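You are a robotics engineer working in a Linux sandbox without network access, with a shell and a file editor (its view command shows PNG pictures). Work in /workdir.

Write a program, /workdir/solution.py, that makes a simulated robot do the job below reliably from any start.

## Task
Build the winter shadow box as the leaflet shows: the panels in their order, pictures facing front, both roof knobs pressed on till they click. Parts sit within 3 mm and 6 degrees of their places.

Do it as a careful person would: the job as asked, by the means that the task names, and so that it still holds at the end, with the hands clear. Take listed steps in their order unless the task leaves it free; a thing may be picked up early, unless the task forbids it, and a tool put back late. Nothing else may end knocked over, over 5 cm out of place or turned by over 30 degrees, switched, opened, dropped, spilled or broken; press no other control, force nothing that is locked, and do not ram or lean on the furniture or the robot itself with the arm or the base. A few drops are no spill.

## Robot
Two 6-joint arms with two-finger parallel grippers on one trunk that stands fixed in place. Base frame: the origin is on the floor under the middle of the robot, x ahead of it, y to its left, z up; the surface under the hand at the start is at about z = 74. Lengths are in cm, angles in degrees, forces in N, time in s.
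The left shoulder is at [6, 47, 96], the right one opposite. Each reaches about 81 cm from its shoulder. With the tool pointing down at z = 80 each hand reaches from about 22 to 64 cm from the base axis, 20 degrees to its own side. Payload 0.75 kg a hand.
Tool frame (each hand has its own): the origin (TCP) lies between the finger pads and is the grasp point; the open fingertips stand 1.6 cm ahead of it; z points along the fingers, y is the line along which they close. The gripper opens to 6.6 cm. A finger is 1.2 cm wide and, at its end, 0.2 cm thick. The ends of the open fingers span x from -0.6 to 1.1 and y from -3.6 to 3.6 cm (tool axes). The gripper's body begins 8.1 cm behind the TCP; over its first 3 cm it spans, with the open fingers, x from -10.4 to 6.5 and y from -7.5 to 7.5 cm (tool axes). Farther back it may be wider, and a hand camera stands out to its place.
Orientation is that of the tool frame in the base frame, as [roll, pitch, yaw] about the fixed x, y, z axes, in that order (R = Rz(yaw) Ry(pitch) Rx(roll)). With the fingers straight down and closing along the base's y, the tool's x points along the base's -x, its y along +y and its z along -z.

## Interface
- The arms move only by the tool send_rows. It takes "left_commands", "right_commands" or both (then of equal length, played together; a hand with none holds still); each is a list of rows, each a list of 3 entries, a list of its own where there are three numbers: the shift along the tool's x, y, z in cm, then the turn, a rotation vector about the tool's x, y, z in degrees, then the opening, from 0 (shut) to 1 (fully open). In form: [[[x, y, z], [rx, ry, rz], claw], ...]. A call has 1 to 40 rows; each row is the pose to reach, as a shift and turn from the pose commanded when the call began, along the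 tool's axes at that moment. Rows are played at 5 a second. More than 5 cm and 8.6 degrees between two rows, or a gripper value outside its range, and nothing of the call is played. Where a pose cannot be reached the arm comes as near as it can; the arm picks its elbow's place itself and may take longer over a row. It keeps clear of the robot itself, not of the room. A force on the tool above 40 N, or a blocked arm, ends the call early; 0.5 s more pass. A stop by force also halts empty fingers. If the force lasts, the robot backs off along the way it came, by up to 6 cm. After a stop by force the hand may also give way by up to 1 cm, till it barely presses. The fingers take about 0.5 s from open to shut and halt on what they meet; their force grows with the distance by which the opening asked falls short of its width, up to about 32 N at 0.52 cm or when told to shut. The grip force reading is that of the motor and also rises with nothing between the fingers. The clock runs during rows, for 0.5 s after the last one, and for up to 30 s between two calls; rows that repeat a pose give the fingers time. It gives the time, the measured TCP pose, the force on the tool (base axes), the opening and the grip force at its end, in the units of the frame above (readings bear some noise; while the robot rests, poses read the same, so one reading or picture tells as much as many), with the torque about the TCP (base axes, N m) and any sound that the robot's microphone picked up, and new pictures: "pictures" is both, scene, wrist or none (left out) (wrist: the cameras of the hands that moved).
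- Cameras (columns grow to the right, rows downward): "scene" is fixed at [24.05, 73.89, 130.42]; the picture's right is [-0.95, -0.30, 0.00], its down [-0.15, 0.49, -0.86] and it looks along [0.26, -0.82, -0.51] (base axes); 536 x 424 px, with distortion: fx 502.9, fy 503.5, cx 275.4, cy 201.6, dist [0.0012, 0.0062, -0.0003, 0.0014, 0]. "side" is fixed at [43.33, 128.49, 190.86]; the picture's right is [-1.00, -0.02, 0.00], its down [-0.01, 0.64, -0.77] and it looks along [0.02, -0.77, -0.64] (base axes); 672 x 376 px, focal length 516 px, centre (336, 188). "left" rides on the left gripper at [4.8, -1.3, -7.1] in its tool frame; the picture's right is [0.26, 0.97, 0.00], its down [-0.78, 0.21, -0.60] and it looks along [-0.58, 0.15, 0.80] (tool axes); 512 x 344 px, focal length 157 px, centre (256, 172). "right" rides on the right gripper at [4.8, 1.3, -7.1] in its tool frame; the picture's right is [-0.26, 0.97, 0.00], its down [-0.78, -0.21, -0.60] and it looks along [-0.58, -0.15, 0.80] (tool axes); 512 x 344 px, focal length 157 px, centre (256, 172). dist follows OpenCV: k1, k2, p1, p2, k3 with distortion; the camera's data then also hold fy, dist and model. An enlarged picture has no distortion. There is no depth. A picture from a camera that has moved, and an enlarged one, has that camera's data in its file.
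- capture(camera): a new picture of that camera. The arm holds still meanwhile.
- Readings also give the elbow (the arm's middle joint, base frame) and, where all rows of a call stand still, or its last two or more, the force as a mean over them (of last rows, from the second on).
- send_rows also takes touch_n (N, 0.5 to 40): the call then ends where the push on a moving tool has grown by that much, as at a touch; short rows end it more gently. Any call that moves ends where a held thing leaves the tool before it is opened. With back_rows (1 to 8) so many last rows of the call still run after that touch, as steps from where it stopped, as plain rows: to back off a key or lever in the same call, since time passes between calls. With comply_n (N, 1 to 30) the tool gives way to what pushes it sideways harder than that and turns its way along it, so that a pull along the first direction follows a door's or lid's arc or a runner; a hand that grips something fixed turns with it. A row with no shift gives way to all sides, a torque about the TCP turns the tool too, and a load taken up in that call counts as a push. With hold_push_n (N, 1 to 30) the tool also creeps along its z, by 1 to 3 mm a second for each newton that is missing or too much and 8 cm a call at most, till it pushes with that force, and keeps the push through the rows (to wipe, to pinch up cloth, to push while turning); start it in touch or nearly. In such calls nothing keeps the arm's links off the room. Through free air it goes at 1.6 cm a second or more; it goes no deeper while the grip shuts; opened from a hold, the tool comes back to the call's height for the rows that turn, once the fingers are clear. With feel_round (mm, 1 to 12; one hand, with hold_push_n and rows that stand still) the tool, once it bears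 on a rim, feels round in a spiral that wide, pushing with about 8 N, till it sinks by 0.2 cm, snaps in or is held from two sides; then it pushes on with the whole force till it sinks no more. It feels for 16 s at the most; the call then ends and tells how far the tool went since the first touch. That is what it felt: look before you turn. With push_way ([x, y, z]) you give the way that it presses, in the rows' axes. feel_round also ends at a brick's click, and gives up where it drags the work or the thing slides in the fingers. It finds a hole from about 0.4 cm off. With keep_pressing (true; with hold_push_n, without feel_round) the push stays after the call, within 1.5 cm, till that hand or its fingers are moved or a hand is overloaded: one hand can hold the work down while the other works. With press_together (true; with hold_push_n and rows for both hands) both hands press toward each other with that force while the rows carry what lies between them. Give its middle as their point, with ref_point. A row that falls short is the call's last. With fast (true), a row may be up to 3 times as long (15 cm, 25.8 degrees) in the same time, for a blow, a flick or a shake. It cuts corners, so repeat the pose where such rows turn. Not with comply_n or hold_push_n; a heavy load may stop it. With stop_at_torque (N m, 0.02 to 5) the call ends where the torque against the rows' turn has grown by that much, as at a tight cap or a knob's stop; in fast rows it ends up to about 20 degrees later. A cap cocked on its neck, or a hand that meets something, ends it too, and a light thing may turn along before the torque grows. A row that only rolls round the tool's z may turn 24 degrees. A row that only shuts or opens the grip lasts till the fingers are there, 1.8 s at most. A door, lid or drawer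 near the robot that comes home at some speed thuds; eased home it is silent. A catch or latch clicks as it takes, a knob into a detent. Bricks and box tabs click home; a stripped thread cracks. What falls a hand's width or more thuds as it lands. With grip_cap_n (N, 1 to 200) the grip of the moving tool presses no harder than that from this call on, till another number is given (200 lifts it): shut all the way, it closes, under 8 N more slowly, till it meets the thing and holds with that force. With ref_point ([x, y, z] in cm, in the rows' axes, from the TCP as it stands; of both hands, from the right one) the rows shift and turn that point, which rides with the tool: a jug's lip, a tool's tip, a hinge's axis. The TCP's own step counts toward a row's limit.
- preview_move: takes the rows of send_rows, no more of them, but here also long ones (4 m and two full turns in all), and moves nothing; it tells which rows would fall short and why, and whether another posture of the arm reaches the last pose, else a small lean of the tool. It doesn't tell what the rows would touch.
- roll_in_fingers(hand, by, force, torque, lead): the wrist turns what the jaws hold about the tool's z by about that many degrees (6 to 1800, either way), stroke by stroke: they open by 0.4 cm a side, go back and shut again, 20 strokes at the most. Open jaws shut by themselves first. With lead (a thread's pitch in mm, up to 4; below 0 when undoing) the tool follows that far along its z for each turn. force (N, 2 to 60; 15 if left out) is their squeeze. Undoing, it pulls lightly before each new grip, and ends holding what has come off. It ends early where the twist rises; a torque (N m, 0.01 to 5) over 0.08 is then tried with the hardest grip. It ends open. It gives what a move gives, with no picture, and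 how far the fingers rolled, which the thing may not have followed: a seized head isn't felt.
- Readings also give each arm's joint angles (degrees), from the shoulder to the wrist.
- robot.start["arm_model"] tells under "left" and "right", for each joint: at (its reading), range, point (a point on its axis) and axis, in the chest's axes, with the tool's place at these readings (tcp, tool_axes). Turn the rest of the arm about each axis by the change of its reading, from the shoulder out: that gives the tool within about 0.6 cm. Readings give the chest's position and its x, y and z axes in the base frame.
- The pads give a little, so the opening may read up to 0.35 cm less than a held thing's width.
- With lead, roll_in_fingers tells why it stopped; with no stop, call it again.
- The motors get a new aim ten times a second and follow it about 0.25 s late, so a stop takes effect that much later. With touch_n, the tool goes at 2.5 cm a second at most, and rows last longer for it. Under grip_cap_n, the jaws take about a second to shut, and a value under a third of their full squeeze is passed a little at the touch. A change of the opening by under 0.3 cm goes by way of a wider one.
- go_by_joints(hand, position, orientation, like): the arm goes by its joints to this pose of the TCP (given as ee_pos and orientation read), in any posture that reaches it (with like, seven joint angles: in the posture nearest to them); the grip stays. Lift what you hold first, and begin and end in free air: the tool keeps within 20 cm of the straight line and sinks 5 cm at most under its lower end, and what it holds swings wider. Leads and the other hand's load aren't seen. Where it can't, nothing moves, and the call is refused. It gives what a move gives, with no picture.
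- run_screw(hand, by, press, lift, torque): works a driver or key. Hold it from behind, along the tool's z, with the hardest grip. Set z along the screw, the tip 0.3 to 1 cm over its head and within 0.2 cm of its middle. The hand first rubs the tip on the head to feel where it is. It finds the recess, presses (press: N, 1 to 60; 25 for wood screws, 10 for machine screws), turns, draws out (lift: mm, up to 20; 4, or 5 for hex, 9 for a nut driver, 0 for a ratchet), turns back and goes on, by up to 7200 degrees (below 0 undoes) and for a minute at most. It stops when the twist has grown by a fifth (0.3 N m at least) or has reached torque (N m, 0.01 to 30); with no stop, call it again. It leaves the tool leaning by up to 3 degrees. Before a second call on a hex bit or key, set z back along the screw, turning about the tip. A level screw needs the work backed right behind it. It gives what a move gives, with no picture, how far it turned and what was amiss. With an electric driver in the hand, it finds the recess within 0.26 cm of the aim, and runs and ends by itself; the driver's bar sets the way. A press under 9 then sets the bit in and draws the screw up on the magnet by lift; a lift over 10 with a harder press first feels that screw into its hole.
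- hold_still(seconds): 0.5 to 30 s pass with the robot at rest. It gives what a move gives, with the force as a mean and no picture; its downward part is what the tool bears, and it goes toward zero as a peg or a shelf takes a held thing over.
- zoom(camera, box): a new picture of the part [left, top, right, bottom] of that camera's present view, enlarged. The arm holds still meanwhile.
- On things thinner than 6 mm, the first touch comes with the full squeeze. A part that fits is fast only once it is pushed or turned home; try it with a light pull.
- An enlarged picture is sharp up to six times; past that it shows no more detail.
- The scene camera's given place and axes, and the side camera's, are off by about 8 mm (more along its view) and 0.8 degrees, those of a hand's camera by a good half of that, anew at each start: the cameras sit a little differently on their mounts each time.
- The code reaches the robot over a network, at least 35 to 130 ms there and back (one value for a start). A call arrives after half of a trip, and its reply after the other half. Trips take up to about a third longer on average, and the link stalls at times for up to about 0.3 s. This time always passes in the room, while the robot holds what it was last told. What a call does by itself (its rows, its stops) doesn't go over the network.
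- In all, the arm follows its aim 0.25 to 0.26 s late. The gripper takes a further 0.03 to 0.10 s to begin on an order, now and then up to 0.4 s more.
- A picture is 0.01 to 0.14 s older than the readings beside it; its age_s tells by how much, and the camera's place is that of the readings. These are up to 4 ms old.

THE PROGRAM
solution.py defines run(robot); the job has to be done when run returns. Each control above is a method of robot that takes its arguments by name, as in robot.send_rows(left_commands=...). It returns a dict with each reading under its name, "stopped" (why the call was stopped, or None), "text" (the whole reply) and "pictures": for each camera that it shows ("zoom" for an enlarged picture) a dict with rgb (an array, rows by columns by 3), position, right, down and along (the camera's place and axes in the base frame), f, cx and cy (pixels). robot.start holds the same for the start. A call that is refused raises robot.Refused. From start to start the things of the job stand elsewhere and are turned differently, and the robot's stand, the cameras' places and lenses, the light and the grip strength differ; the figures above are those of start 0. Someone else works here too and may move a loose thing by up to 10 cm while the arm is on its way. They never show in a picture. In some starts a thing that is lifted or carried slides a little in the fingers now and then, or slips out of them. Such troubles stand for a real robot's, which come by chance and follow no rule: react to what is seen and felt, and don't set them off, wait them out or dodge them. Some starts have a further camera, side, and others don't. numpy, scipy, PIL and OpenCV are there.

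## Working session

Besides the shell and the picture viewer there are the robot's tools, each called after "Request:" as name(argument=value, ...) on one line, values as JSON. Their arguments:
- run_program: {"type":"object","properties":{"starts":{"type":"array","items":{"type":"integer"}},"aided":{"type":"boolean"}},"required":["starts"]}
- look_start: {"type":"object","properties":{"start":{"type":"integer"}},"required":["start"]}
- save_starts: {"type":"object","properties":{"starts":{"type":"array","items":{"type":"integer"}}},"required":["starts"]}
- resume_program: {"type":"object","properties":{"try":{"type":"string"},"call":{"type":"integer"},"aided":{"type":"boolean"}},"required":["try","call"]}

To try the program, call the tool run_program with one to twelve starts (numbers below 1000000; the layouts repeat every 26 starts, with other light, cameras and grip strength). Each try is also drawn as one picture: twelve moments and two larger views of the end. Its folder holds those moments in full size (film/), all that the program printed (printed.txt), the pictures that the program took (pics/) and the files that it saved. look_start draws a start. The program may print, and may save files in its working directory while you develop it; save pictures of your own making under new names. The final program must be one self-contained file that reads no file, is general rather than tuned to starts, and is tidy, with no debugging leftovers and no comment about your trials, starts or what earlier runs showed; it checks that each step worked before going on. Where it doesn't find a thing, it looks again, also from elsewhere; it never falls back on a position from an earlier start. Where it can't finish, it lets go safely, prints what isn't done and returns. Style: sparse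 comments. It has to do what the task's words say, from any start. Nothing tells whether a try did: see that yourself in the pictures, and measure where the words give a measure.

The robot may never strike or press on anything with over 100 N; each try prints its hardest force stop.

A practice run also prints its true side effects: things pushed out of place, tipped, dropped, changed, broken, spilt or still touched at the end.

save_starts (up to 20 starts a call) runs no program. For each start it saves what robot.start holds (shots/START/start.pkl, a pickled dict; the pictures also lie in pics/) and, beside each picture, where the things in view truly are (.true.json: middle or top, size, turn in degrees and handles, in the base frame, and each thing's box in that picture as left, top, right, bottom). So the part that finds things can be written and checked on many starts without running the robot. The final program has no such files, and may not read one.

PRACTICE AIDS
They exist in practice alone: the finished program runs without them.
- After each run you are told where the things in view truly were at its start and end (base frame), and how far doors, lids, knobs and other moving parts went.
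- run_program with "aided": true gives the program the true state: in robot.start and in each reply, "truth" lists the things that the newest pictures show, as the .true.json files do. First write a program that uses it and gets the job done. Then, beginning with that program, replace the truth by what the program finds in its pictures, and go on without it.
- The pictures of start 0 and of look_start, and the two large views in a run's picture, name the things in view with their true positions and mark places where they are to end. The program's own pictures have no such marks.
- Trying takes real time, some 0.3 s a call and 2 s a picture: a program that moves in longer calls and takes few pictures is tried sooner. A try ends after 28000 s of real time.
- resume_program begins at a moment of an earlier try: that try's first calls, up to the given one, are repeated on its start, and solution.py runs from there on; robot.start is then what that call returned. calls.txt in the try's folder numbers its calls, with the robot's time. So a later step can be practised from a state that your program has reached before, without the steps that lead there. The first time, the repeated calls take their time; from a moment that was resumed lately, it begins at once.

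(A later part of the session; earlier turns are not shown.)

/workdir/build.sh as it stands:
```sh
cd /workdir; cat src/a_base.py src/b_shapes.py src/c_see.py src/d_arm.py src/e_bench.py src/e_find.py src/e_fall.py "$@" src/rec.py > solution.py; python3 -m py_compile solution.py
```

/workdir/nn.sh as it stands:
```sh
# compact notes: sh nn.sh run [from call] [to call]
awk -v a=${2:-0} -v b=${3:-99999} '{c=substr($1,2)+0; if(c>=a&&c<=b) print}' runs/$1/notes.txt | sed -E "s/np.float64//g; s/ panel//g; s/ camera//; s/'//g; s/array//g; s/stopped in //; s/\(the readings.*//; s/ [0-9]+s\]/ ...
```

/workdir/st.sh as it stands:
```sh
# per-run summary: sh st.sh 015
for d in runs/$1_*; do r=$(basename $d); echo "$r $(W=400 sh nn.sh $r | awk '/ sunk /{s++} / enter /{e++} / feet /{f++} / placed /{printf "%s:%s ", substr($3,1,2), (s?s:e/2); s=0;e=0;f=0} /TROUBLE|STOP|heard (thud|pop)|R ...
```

```bash
cd /workdir && sh build.sh src/f_job.py && cp -r src bak/src_024 && ls bak
```

```text
final_020.py
src_015
src_017
src_019
src_020
src_021
src_024
```

Request:
run_program(starts=[300,301,302,303,304,305,306,307,308,309,310,311], aided=true)

```text
start 300: the program ran to its end; ended at 953 s after 502 calls; force stops 0; side effects: none; picture: runs/024_start300/film.png
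truly, at the start (base frame, cm): grooved frame middle [57.1, -12.0, 81.3], turned -90.0 degrees; arch panel middle [59.7, 5.2, 79.6], turned -90.0 degrees; snowman panel middle [66.3, -29.2, 79.6], turned -90.0 degrees; fir panel middle [45.5, 5.2, 79.6], turned -90.0 degrees; cottage panel middle [52.5, -29.2, 79.6], turned -90.0 degrees; tower panel middle [66.5, 5.2, 79.6], turned -90.0 degrees; mountain panel middle [59.5, -29.2, 79.6], turned -90.0 degrees; sky panel middle [52.3, 5.2, 79.6], turned -90.0 degrees; roof board middle [63.1, -48.0, 75.7], turned -79.0 degrees; battery tea light middle [42.3, 19.1, 76.4], turned -165.0 degrees; battery tea light middle [53.4, 33.3, 75.8], turned 52.0 degrees; roof knob middle [45.0, -31.0, 75.6], turned 90.0 degrees; roof knob middle [45.0, -39.0, 75.6], turned 90.0 degrees
truly, at the end (base frame, cm): grooved frame middle [29.8, -0.8, 80.7], turned -90.0 degrees; arch panel middle [21.8, -0.6, 80.8], turned -90.0 degrees; snowman panel middle [23.6, -0.8, 80.8], turned -90.0 degrees; fir panel middle [25.4, -0.7, 80.8], turned -90.0 degrees; cottage panel middle [27.2, -0.7, 80.8], turned -90.0 degrees; tower panel middle [29.0, -0.7, 80.8], turned -90.0 degrees; mountain panel middle [30.8, -0.8, 80.8], turned -90.0 degrees; sky panel middle [32.6, -0.8, 80.8], turned -90.0 degrees; roof board middle [27.3, -0.8, 87.0], turned 90.0 degrees; battery tea light middle [36.3, 3.1, 77.6], turned 147.0 degrees; battery tea light middle [36.2, -4.9, 77.6], turned 96.0 degrees; roof knob middle [27.2, -7.8, 87.4], turned -15.0 degrees; roof knob middle [27.3, 6.4, 87.4], turned -35.0 degrees
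The shadow box is built.
cpu 151 wall 1608

start 301: the program ran to its end; ended at 898 s after 491 calls; force stops 0; side effects: none; picture: runs/024_start301/film.png
truly, at the start (base frame, cm): grooved frame middle [44.0, -11.1, 81.1], turned -81.0 degrees; arch panel middle [64.7, 10.2, 79.6], turned -90.0 degrees; snowman panel middle [71.3, -24.2, 79.6], turned -90.0 degrees; fir panel middle [50.5, 10.2, 79.6], turned -90.0 degrees; cottage panel middle [57.5, -24.2, 79.6], turned -90.0 degrees; tower panel middle [71.5, 10.2, 79.6], turned -90.0 degrees; mountain panel middle [64.5, -24.2, 79.6], turned -90.0 degrees; sky panel middle [57.3, 10.2, 79.6], turned -90.0 degrees; roof board middle [58.3, -44.8, 75.7], turned 16.0 degrees; battery tea light middle [51.9, 20.6, 76.4], turned 19.0 degrees; battery tea light middle [63.2, 37.2, 75.8], turned -76.0 degrees; roof knob middle [50.4, -27.8, 75.6], turned -107.0 degrees; roof knob middle [49.9, -32.4, 75.6], turned 135.0 degrees; slotted kit board middle [60.5, -7.0, 75.1], turned -90.0 degrees
truly, at the end (base frame, cm): grooved frame middle [31.3, -0.1, 80.7], turned -90.0 degrees; arch panel middle [23.3, 0.0, 80.8], turned -90.0 degrees; snowman panel middle [25.1, -0.1, 80.8], turned -90.0 degrees; fir panel middle [26.9, -0.1, 80.8], turned -90.0 degrees; cottage panel middle [28.7, 0.0, 80.8], turned -90.0 degrees; tower panel middle [30.5, 0.0, 80.8], turned -90.0 degrees; mountain panel middle [32.3, -0.1, 80.8], turned -90.0 degrees; sky panel middle [34.1, 0.0, 80.8], turned -90.0 degrees; roof board middle [28.7, -0.1, 87.0], turned 90.0 degrees; battery tea light middle [37.8, 3.9, 77.6], turned -56.0 degrees; battery tea light middle [37.8, -4.1, 77.6], turned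 -121.0 degrees; roof knob middle [28.7, -7.2, 87.4], turned 132.0 degrees; roof knob middle [28.7, 7.0, 87.4], turned 30.0 degrees
The shadow box is built.
cpu 145 wall 1497

start 302: the program ran to its end; ended at 887 s after 484 calls; force stops 0; side effects: none; picture: runs/024_start302/film.png
truly, at the start (base frame, cm): grooved frame middle [45.3, -11.4, 81.1], turned 99.0 degrees; arch panel middle [64.7, 10.2, 79.6], turned -90.0 degrees; snowman panel middle [71.3, -24.2, 79.6], turned -90.0 degrees; fir panel middle [50.5, 10.2, 79.6], turned -90.0 degrees; cottage panel middle [57.5, -24.2, 79.6], turned -90.0 degrees; tower panel middle [71.5, 10.2, 79.6], turned -90.0 degrees; mountain panel middle [64.5, -24.2, 79.6], turned -90.0 degrees; sky panel middle [57.3, 10.2, 79.6], turned -90.0 degrees; roof board middle [64.8, -44.8, 75.7], turned -80.0 degrees; battery tea light middle [55.2, 34.0, 75.8], turned 120.0 degrees; battery tea light middle [47.9, 32.6, 76.2], turned -122.0 degrees; roof knob middle [50.0, -26.0, 75.6], turned 90.0 degrees; roof knob middle [50.0, -34.0, 75.6], turned 90.0 degrees; slotted kit board middle [60.5, -7.0, 75.1], turned -90.0 degrees
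truly, at the end (base frame, cm): grooved frame middle [31.6, 0.3, 80.7], turned -89.0 degrees; arch panel middle [23.6, 0.3, 80.8], turned -89.0 degrees; snowman panel middle [25.4, 0.3, 80.8], turned -89.0 degrees; fir panel middle [27.2, 0.3, 80.8], turned -89.0 degrees; cottage panel middle [29.0, 0.3, 80.8], turned -89.0 degrees; tower panel middle [30.8, 0.4, 80.8], turned -89.0 degrees; mountain panel middle [32.6, 0.5, 80.8], turned -89.0 degrees; sky panel middle [34.4, 0.5, 80.8], turned -89.0 degrees; roof board middle [29.0, 0.3, 87.0], turned -89.0 degrees; battery tea light middle [38.1, -3.4, 77.6], turned -45.0 degrees; battery tea light middle [38.0, 4.5, 77.6], turned 36.0 degrees; roof knob middle [29.2, -6.8, 87.4], turned -30.0 degrees; roof knob middle [28.9, 7.4, 87.4], turned -63.0 degrees
The shadow box is built.
cpu 147 wall 1572

start 303: the program ran to its end; ended at 887 s after 481 calls; force stops 0; side effects: none; picture: runs/024_start303/film.png
truly, at the start (base frame, cm): grooved frame middle [49.3, -7.7, 81.3], turned -94.0 degrees; arch panel middle [58.7, 10.5, 79.6], turned -89.0 degrees; snowman panel middle [65.8, -23.8, 79.6], turned -89.0 degrees; fir panel middle [44.5, 10.2, 79.6], turned -89.0 degrees; cottage panel middle [52.0, -24.0, 79.6], turned -89.0 degrees; tower panel middle [65.5, 10.6, 79.6], turned -89.0 degrees; mountain panel middle [59.0, -23.9, 79.6], turned -89.0 degrees; sky panel middle [51.3, 10.4, 79.6], turned -89.0 degrees; roof board middle [60.2, -43.0, 75.7], turned -103.0 degrees; battery tea light middle [43.0, 32.6, 76.2], turned 81.0 degrees; battery tea light middle [52.5, 29.8, 76.4], turned -116.0 degrees; roof knob middle [44.5, -26.0, 75.6], turned 91.0 degrees;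 roof knob middle [46.2, -34.8, 75.6], turned -151.0 degrees; slotted kit board middle [54.7, -6.8, 75.1], turned -89.0 degrees
truly, at the end (base frame, cm): grooved frame middle [29.2, -0.3, 80.7], turned -90.0 degrees; arch panel middle [21.2, -0.4, 80.8], turned -90.0 degrees; snowman panel middle [23.0, -0.3, 80.8], turned -89.0 degrees; fir panel middle [24.7, -0.4, 80.8], turned -90.0 degrees; cottage panel middle [26.6, -0.4, 80.8], turned -90.0 degrees; tower panel middle [28.4, -0.4, 80.8], turned -90.0 degrees; mountain panel middle [30.2, -0.4, 80.8], turned -90.0 degrees; sky panel middle [32.0, -0.4, 80.8], turned -90.0 degrees; roof board middle [26.5, -0.4, 87.0], turned 90.0 degrees; battery tea light middle [35.6, 3.7, 77.6], turned 37.0 degrees; battery tea light middle [35.7, -4.3, 77.6], turned 124.0 degrees; roof knob middle [26.5, 6.8, 87.4], turned -14.0 degrees; roof knob middle [26.6, -7.4, 87.4], turned 90.0 degrees
The shadow box is built.
cpu 144 wall 1525

start 304: the program ran to its end; ended at 983 s after 493 calls; force stops 0; side effects: none; picture: runs/024_start304/film.png
truly, at the start (base frame, cm): grooved frame middle [37.2, -6.1, 81.1], turned 82.0 degrees; arch panel middle [59.7, 15.2, 79.6], turned -90.0 degrees; snowman panel middle [66.3, -19.2, 79.6], turned -90.0 degrees; fir panel middle [45.5, 15.2, 79.6], turned -90.0 degrees; cottage panel middle [52.5, -19.2, 79.6], turned -90.0 degrees; tower panel middle [66.5, 15.2, 79.6], turned -90.0 degrees; mountain panel middle [59.5, -19.2, 79.6], turned -90.0 degrees; sky panel middle [52.3, 15.2, 79.6], turned -90.0 degrees; roof board middle [70.8, -34.9, 75.7], turned 169.0 degrees; battery tea light middle [58.9, 30.4, 76.4], turned 16.0 degrees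; battery tea light middle [50.4, 37.8, 76.2], turned 138.0 degrees; roof knob middle [45.0, -21.0, 75.6], turned 90.0 degrees; roof knob middle [45.0, -29.0, 75.6], turned 90.0 degrees; slotted kit board middle [55.5, -2.0, 75.1], turned -90.0 degrees; folded blue t-shirt middle [59.7, 75.0, 77.1], turned -89.0 degrees; folded blue t-shirt middle [60.7, 75.4, 75.0], turned -91.0 degrees
truly, at the end (base frame, cm): grooved frame middle [30.2, 0.1, 80.7], turned -90.0 degrees; arch panel middle [22.2, 0.1, 80.8], turned -90.0 degrees; snowman panel middle [24.0, 0.1, 80.8], turned -90.0 degrees; fir panel middle [25.8, 0.2, 80.8], turned -90.0 degrees; cottage panel middle [27.6, 0.1, 80.8], turned -90.0 degrees; tower panel middle [29.4, 0.1, 80.8], turned -90.0 degrees; mountain panel middle [31.2, 0.0, 80.8], turned -90.0 degrees; sky panel middle [33.0, 0.0, 80.8], turned -90.0 degrees; roof board middle [27.5, 0.0, 87.0], turned -90.0 degrees; battery tea light middle [36.7, -4.0, 77.6], turned -92.0 degrees; battery tea light middle [36.7, 4.0, 77.6], turned -72.0 degrees; roof knob middle [27.6, -7.0, 87.4], turned -15.0 degrees; roof knob middle [27.6, 7.2, 87.4], turned -16.0 degrees
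The shadow box is built.
cpu 190 wall 1676

start 305: the program ran to its end; ended at 964 s after 498 calls; force stops 0; side effects: none; picture: runs/024_start305/film.png
truly, at the start (base frame, cm): grooved frame middle [38.8, -4.6, 81.1], turned -71.0 degrees; arch panel middle [59.7, 15.2, 79.6], turned -90.0 degrees; snowman panel middle [66.3, -19.2, 79.6], turned -90.0 degrees; fir panel middle [45.5, 15.2, 79.6], turned -90.0 degrees; cottage panel middle [52.5, -19.2, 79.6], turned -90.0 degrees; tower panel middle [66.5, 15.2, 79.6], turned -90.0 degrees; mountain panel middle [59.5, -19.2, 79.6], turned -90.0 degrees; sky panel middle [52.3, 15.2, 79.6], turned -90.0 degrees; roof board middle [70.3, -37.3, 75.7], turned -3.0 degrees; battery tea light middle [39.2, 13.4, 76.2], turned -145.0 degrees; battery tea light middle [37.6, 26.6, 75.8], turned 57.0 degrees; roof knob middle [44.2, -20.0, 75.6], turned 39.0 degrees; roof knob middle [45.0, -29.0, 75.6], turned 90.0 degrees; slotted kit board middle [55.5, -2.0, 75.1], turned -90.0 degrees
truly, at the end (base frame, cm): grooved frame middle [30.3, 0.3, 80.7], turned -90.0 degrees; arch panel middle [22.4, 0.3, 80.8], turned -90.0 degrees; snowman panel middle [24.1, 0.2, 80.8], turned -90.0 degrees; fir panel middle [26.0, 0.3, 80.8], turned -90.0 degrees; cottage panel middle [27.8, 0.2, 80.8], turned -90.0 degrees; tower panel middle [29.5, 0.2, 80.8], turned -90.0 degrees; mountain panel middle [31.3, 0.2, 80.8], turned -90.0 degrees; sky panel middle [33.1, 0.2, 80.8], turned -90.0 degrees; roof board middle [27.8, 0.3, 87.0], turned 90.0 degrees; battery tea light middle [36.8, -3.8, 77.6], turned 107.0 degrees; battery tea light middle [36.8, 4.2, 77.6], turned 42.0 degrees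; roof knob middle [27.7, 7.4, 87.4], turned -66.0 degrees; roof knob middle [27.7, -6.8, 87.4], turned -30.0 degrees
The shadow box is built.
cpu 188 wall 1634

start 306: the program ran to its end; ended at 981 s after 502 calls; force stops 0; side effects: none; picture: runs/024_start306/film.png
truly, at the start (base frame, cm): grooved frame middle [57.1, -2.0, 81.3], turned -90.0 degrees; arch panel middle [59.7, 15.2, 79.6], turned -90.0 degrees; snowman panel middle [66.3, -19.2, 79.6], turned -90.0 degrees; fir panel middle [45.5, 15.2, 79.6], turned -90.0 degrees; cottage panel middle [52.5, -19.2, 79.6], turned -90.0 degrees; tower panel middle [66.5, 15.2, 79.6], turned -90.0 degrees; mountain panel middle [59.5, -19.2, 79.6], turned -90.0 degrees; sky panel middle [52.3, 15.2, 79.6], turned -90.0 degrees; roof board middle [63.2, -40.3, 75.7], turned 115.0 degrees; battery tea light middle [37.1, 12.8, 75.8], turned 172.0 degrees; battery tea light middle [45.6, 37.5, 76.3], turned 174.0 degrees; roof knob middle [45.0, -21.0, 75.6], turned 90.0 degrees; roof knob middle [45.0, -29.0, 75.6], turned 90.0 degrees; slotted kit board middle [55.5, -2.0, 75.1], turned -90.0 degrees
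truly, at the end (base frame, cm): grooved frame middle [29.6, 0.2, 80.7], turned -90.0 degrees; arch panel middle [21.7, 0.3, 80.8], turned -90.0 degrees; snowman panel middle [23.5, 0.1, 80.8], turned -90.0 degrees; fir panel middle [25.2, 0.3, 80.8], turned -90.0 degrees; cottage panel middle [27.1, 0.2, 80.8], turned -90.0 degrees; tower panel middle [28.8, 0.2, 80.8], turned -90.0 degrees; mountain panel middle [30.6, 0.1, 80.8], turned -90.0 degrees; sky panel middle [32.4, 0.2, 80.8], turned -90.0 degrees; roof board middle [27.0, 0.2, 87.0], turned -90.0 degrees; battery tea light middle [36.1, -3.8, 77.6], turned 66.0 degrees; battery tea light middle [36.2, 4.2, 77.6], turned 129.0 degrees; roof knob middle [27.0, -6.9, 87.4], turned -30.0 degrees; roof knob middle [27.0, 7.3, 87.4], turned 10.0 degrees
The shadow box is built.
cpu 156 wall 1644

start 307: the program ran to its end; ended at 984 s after 517 calls; force stops 0; side effects: none; picture: runs/024_start307/film.png
truly, at the start (base frame, cm): grooved frame middle [57.1, -2.0, 81.3], turned -90.0 degrees; arch panel middle [59.7, 15.2, 79.6], turned -90.0 degrees; snowman panel middle [66.3, -19.2, 79.6], turned -90.0 degrees; fir panel middle [45.5, 15.2, 79.6], turned -90.0 degrees; cottage panel middle [52.5, -19.2, 79.6], turned -90.0 degrees; tower panel middle [66.5, 15.2, 79.6], turned -90.0 degrees; mountain panel middle [59.5, -19.2, 79.6], turned -90.0 degrees; sky panel middle [52.3, 15.2, 79.6], turned -90.0 degrees; roof board middle [58.6, -38.2, 75.7], turned -103.0 degrees; battery tea light middle [35.5, -2.9, 75.8], turned 142.0 degrees; battery tea light middle [34.7, 5.4, 75.8], turned 14.0 degrees; roof knob middle [45.0, -21.0, 75.6], turned 90.0 degrees; roof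 knob middle [45.0, -29.0, 75.6], turned 90.0 degrees; slotted kit board middle [55.5, -2.0, 75.1], turned -90.0 degrees
truly, at the end (base frame, cm): grooved frame middle [30.0, 0.0, 80.7], turned -90.0 degrees; arch panel middle [22.0, 0.0, 80.8], turned -90.0 degrees; snowman panel middle [23.8, -0.1, 80.8], turned -90.0 degrees; fir panel middle [25.6, 0.0, 80.8], turned -90.0 degrees; cottage panel middle [27.4, -0.1, 80.8], turned -90.0 degrees; tower panel middle [29.2, 0.0, 80.8], turned -90.0 degrees; mountain panel middle [31.0, -0.1, 80.8], turned -90.0 degrees; sky panel middle [32.8, -0.1, 80.8], turned -91.0 degrees; roof board middle [27.4, -0.1, 87.0], turned -91.0 degrees; battery tea light middle [36.6, 4.0, 77.6], turned -115.0 degrees; battery tea light middle [36.5, -4.1, 77.6], turned -96.0 degrees; roof knob middle [27.3, -7.1, 87.4], turned -31.0 degrees; roof knob middle [27.5, 7.1, 87.4], turned -25.0 degrees
The shadow box is built.
cpu 170 wall 1645

start 308: the program ran to its end; ended at 955 s after 488 calls; force stops 0; side effects: none; picture: runs/024_start308/film.png
truly, at the start (base frame, cm): grooved frame middle [37.6, -5.9, 81.1], turned 1.0 degrees; arch panel middle [59.7, 15.2, 79.6], turned -90.0 degrees; snowman panel middle [66.3, -19.2, 79.6], turned -90.0 degrees; fir panel middle [45.5, 15.2, 79.6], turned -90.0 degrees; cottage panel middle [52.5, -19.2, 79.6], turned -90.0 degrees; tower panel middle [66.5, 15.2, 79.6], turned -90.0 degrees; mountain panel middle [59.5, -19.2, 79.6], turned -90.0 degrees; sky panel middle [52.3, 15.2, 79.6], turned -90.0 degrees; roof board middle [63.6, -41.8, 75.7], turned -166.0 degrees; battery tea light middle [44.3, 28.6, 76.4], turned -42.0 degrees;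 battery tea light middle [65.3, 34.6, 76.4], turned -171.0 degrees; roof knob middle [45.0, -21.0, 75.6], turned 90.0 degrees; roof knob middle [45.0, -29.0, 75.6], turned 90.0 degrees; slotted kit board middle [55.5, -2.0, 75.1], turned -90.0 degrees
truly, at the end (base frame, cm): grooved frame middle [30.5, -0.2, 80.7], turned -90.0 degrees; arch panel middle [22.4, 0.0, 80.8], turned -90.0 degrees; snowman panel middle [24.3, -0.1, 80.8], turned -90.0 degrees; fir panel middle [26.1, -0.1, 80.8], turned -90.0 degrees; cottage panel middle [27.8, -0.2, 80.8], turned -90.0 degrees; tower panel middle [29.6, -0.2, 80.8], turned -90.0 degrees; mountain panel middle [31.5, -0.2, 80.8], turned -90.0 degrees; sky panel middle [33.3, -0.3, 80.8], turned -90.0 degrees; roof board middle [27.8, -0.1, 87.0], turned -90.0 degrees; battery tea light middle [36.9, 3.8, 77.6], turned -72.0 degrees; battery tea light middle [36.9, -4.2, 77.6], turned 85.0 degrees; roof knob middle [27.9, 7.0, 87.4], turned -30.0 degrees; roof knob middle [27.8, -7.2, 87.4], turned -30.0 degrees
The shadow box is built.
cpu 187 wall 1621

start 309: the program ran to its end; ended at 967 s after 513 calls; force stops 0; side effects: none; picture: runs/024_start309/film.png
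truly, at the start (base frame, cm): grooved frame middle [39.2, -6.7, 81.1], turned 94.0 degrees; arch panel middle [64.0, 12.8, 79.6], turned -89.0 degrees; snowman panel middle [71.3, -21.5, 79.6], turned -89.0 degrees; fir panel middle [49.8, 12.5, 79.6], turned -89.0 degrees; cottage panel middle [57.5, -21.8, 79.6], turned -89.0 degrees; tower panel middle [70.8, 12.9, 79.6], turned -89.0 degrees; mountain panel middle [64.5, -21.6, 79.6], turned -89.0 degrees; sky panel middle [56.6, 12.6, 79.6], turned -89.0 degrees; roof board middle [57.2, -43.5, 75.7], turned 159.0 degrees; battery tea light middle [52.0, 30.5, 76.4], turned 4.0 degrees; battery tea light middle [71.9, 29.5, 76.4], turned -24.0 degrees; roof knob middle [51.0, -22.5, 75.6], turned 178.0 degrees; roof knob middle [50.2, -31.7, 75.6], turned 91.0 degrees; folded blue t-shirt middle [64.7, 70.0, 77.1], turned -89.0 degrees; folded blue t-shirt middle [65.7, 70.4, 75.0], turned -91.0 degrees; slotted kit board middle [60.2, -4.5, 75.1], turned -89.0 degrees
truly, at the end (base frame, cm): grooved frame middle [30.9, 0.2, 80.7], turned -89.0 degrees; arch panel middle [22.9, 0.0, 80.8], turned -89.0 degrees; snowman panel middle [24.6, 0.0, 80.8], turned -89.0 degrees; fir panel middle [26.5, 0.2, 80.8], turned -89.0 degrees; cottage panel middle [28.2, 0.1, 80.8], turned -89.0 degrees; tower panel middle [30.1, 0.2, 80.8], turned -89.0 degrees; mountain panel middle [31.9, 0.2, 80.8], turned -89.0 degrees; sky panel middle [33.7, 0.3, 80.8], turned -89.0 degrees; roof board middle [28.2, 0.1, 87.0], turned -89.0 degrees; battery tea light middle [37.3, 4.2, 77.6], turned -9.0 degrees; battery tea light middle [37.4, -3.7, 77.6], turned -142.0 degrees; roof knob middle [28.4, -6.9, 87.4], turned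 58.0 degrees; roof knob middle [28.1, 7.3, 87.4], turned -27.0 degrees
The shadow box is built.
cpu 148 wall 1658

start 310: the program ran to its end; ended at 966 s after 511 calls; force stops 0; side effects: none; picture: runs/024_start310/film.png
truly, at the start (base frame, cm): grooved frame middle [37.7, -7.5, 81.1], turned -14.0 degrees; arch panel middle [59.8, 11.2, 79.6], turned -90.0 degrees; snowman panel middle [66.4, -23.2, 79.6], turned -90.0 degrees; fir panel middle [45.5, 11.2, 79.6], turned -90.0 degrees; cottage panel middle [52.6, -23.2, 79.6], turned -90.0 degrees; tower panel middle [66.5, 11.2, 79.6], turned -90.0 degrees; mountain panel middle [59.6, -23.2, 79.6], turned -90.0 degrees; sky panel middle [52.3, 11.2, 79.6], turned -90.0 degrees; roof board middle [62.6, -47.6, 75.6], turned -171.0 degrees; battery tea light middle [39.2, 15.6, 76.2], turned 109.0 degrees; battery tea light middle [58.3, 32.0, 76.4], turned 149.0 degrees; roof knob middle [45.1, -25.0, 75.6], turned 90.0 degrees; roof knob middle [45.1, -33.0, 75.6], turned 90.0 degrees; slotted kit board middle [55.6, -6.0, 75.1], turned -90.0 degrees
truly, at the end (base frame, cm): grooved frame middle [30.2, 0.1, 80.7], turned -90.0 degrees; arch panel middle [22.2, 0.0, 80.8], turned -90.0 degrees; snowman panel middle [24.0, -0.1, 80.8], turned -89.0 degrees; fir panel middle [25.8, 0.0, 80.8], turned -90.0 degrees; cottage panel middle [27.6, 0.0, 80.8], turned -90.0 degrees; tower panel middle [29.4, 0.0, 80.8], turned -90.0 degrees; mountain panel middle [31.2, 0.1, 80.8], turned -90.0 degrees; sky panel middle [33.0, 0.1, 80.8], turned -90.0 degrees; roof board middle [27.5, 0.0, 87.0], turned -90.0 degrees; battery tea light middle [36.7, 4.0, 77.6], turned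 64.0 degrees; battery tea light middle [36.7, -3.9, 77.6], turned 45.0 degrees; roof knob middle [27.5, 7.1, 87.4], turned -16.0 degrees; roof knob middle [27.6, -7.1, 87.4], turned -30.0 degrees
The shadow box is built.
cpu 193 wall 1677

start 311: the program ran to its end; ended at 940 s after 494 calls; force stops 0; side effects: none; picture: runs/024_start311/film.png
truly, at the start (base frame, cm): grooved frame middle [47.8, -8.0, 81.3], turned 87.0 degrees; arch panel middle [59.9, 9.4, 79.6], turned -90.0 degrees; snowman panel middle [66.5, -25.0, 79.6], turned -90.0 degrees; fir panel middle [45.7, 9.4, 79.6], turned -90.0 degrees; cottage panel middle [52.7, -25.0, 79.6], turned -90.0 degrees; tower panel middle [66.7, 9.4, 79.6], turned -90.0 degrees; mountain panel middle [59.7, -25.0, 79.6], turned -90.0 degrees; sky panel middle [52.5, 9.4, 79.6], turned -90.0 degrees; roof board middle [69.9, -44.5, 75.7], turned 78.0 degrees; battery tea light middle [43.4, 25.9, 76.4], turned -114.0 degrees; battery tea light middle [57.6, 19.4, 76.4], turned -173.0 degrees; roof knob middle [44.8, -28.2, 75.6], turned -105.0 degrees; roof knob middle [45.2, -34.8, 75.6], turned 90.0 degrees; slotted kit board middle [55.7, -7.8, 75.1], turned -90.0 degrees
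truly, at the end (base frame, cm): grooved frame middle [29.9, 0.3, 80.7], turned -91.0 degrees; arch panel middle [21.9, 0.6, 80.8], turned -91.0 degrees; snowman panel middle [23.6, 0.3, 80.8], turned -91.0 degrees; fir panel middle [25.4, 0.4, 80.8], turned -91.0 degrees; cottage panel middle [27.2, 0.3, 80.8], turned -91.0 degrees; tower panel middle [29.0, 0.3, 80.8], turned -91.0 degrees; mountain panel middle [30.8, 0.3, 80.8], turned -91.0 degrees; sky panel middle [32.6, 0.2, 80.8], turned -91.0 degrees; roof board middle [27.2, 0.3, 87.0], turned 89.0 degrees; battery tea light middle [36.4, 4.2, 77.6], turned 35.0 degrees; battery tea light middle [36.2, -3.8, 77.6], turned 156.0 degrees; roof knob middle [27.4, 7.5, 87.4], turned 149.0 degrees; roof knob middle [27.1, -6.7, 87.4], turned -31.0 degrees
The shadow box is built.
cpu 148 wall 1596
```

View /workdir/runs/024_start300/film.png

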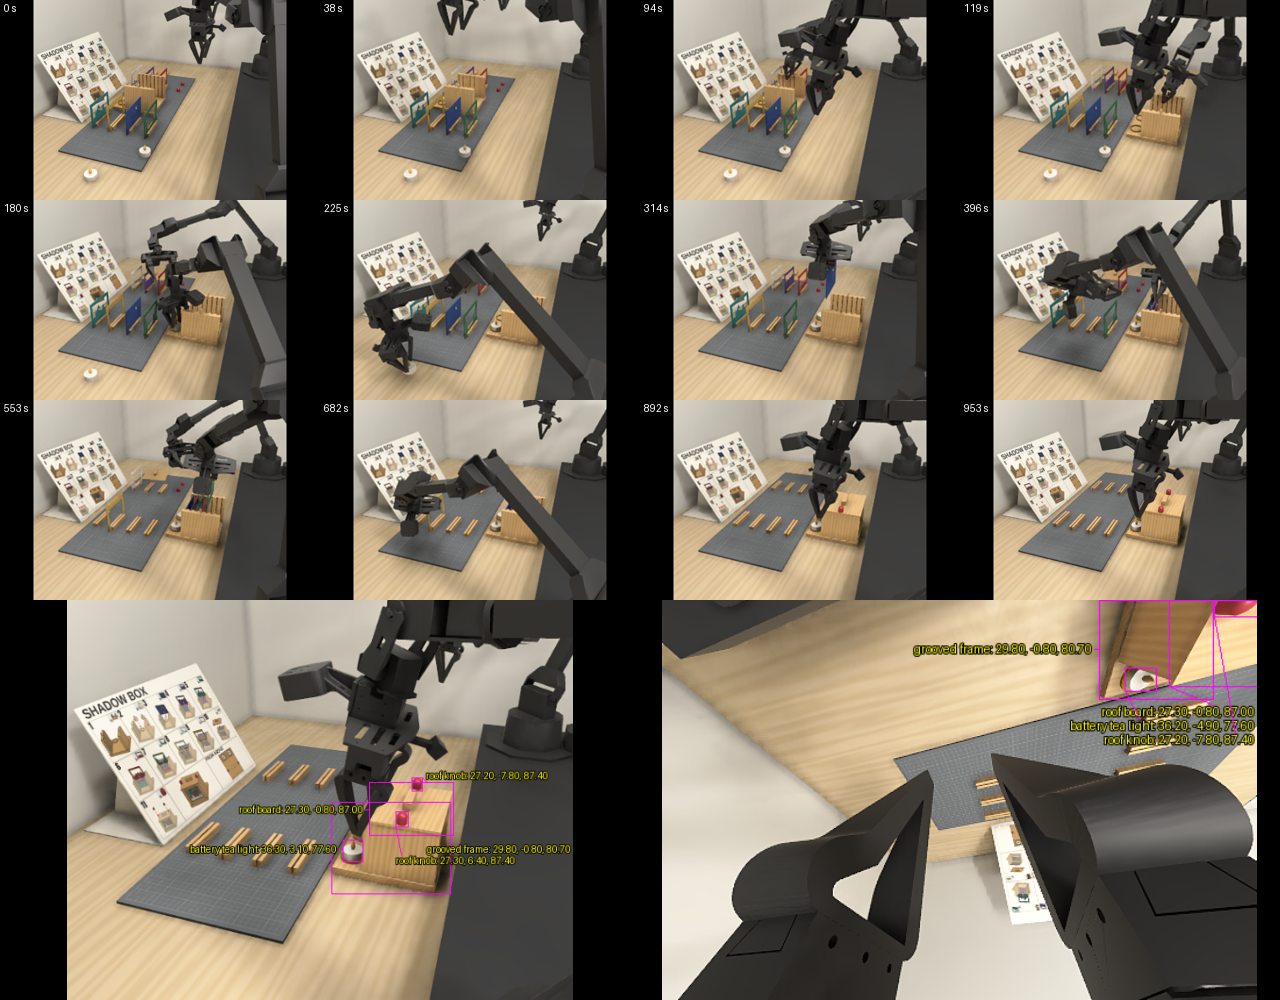

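```bash
cd /workdir && sh st.sh 024
```

```text
024_start300 te:1 te:1 sk:1 mo:1 to:1 co:1 fi:1 sn:1.5 ar:1 ro:1 kn:1 kn:1 
024_start301 te:1 te:1 sk:1 mo:1 to:1 co:1 fi:1 sn:1 ar:1 ro:1 kn:1 kn:1 
024_start302 te:1 te:1 sk:1 mo:1 to:1 co:1 fi:1 sn:1 ar:1 ro:1 kn:1 kn:1 
024_start303 te:1 te:1 sk:1 mo:1 to:1 co:1 fi:1 sn:1 ar:1 ro:1 kn:1 kn:1 
024_start304 te:1 te:1 sk:1 mo:1 to:1 co:1 fi:1 sn:1 ar:1 ro:1 kn:1 kn:1 
024_start305 te:1 te:1 sk:1 mo:1 to:1 co:1 fi:1 sn:1 ar:1 ro:1 kn:1 kn:1 
024_start306 te:1 te:1 sk:1 mo:1 to:1 co:1 fi:1 sn:1 ar:1 ro:1 kn:1 kn:1 
024_start307 te:1 te:1 sk:1 mo:1 to:1 co:1 fi:1 sn:1 ar:1 ro:1 kn:1 kn:1 
024_start308 te:1 te:1 sk:1 mo:1 to:1 co:1 fi:1 sn:1 ar:1 ro:1 kn:1 kn:1 
024_start309 te:1 te:1 sk:1 mo:1 to:1 co:1 fi:1 sn:1 ar:1 ro:1 kn:1 kn:1 
024_start310 te:1 te:2 sk:1 mo:1 to:1 co:1 fi:1 sn:1.5 ar:1 ro:1 kn:1 kn:1 
024_start311 te:1 te:1 sk:1 mo:1 to:1 co:1 fi:1 sn:1 ar:1 ro:1 kn:1 kn:1 
```

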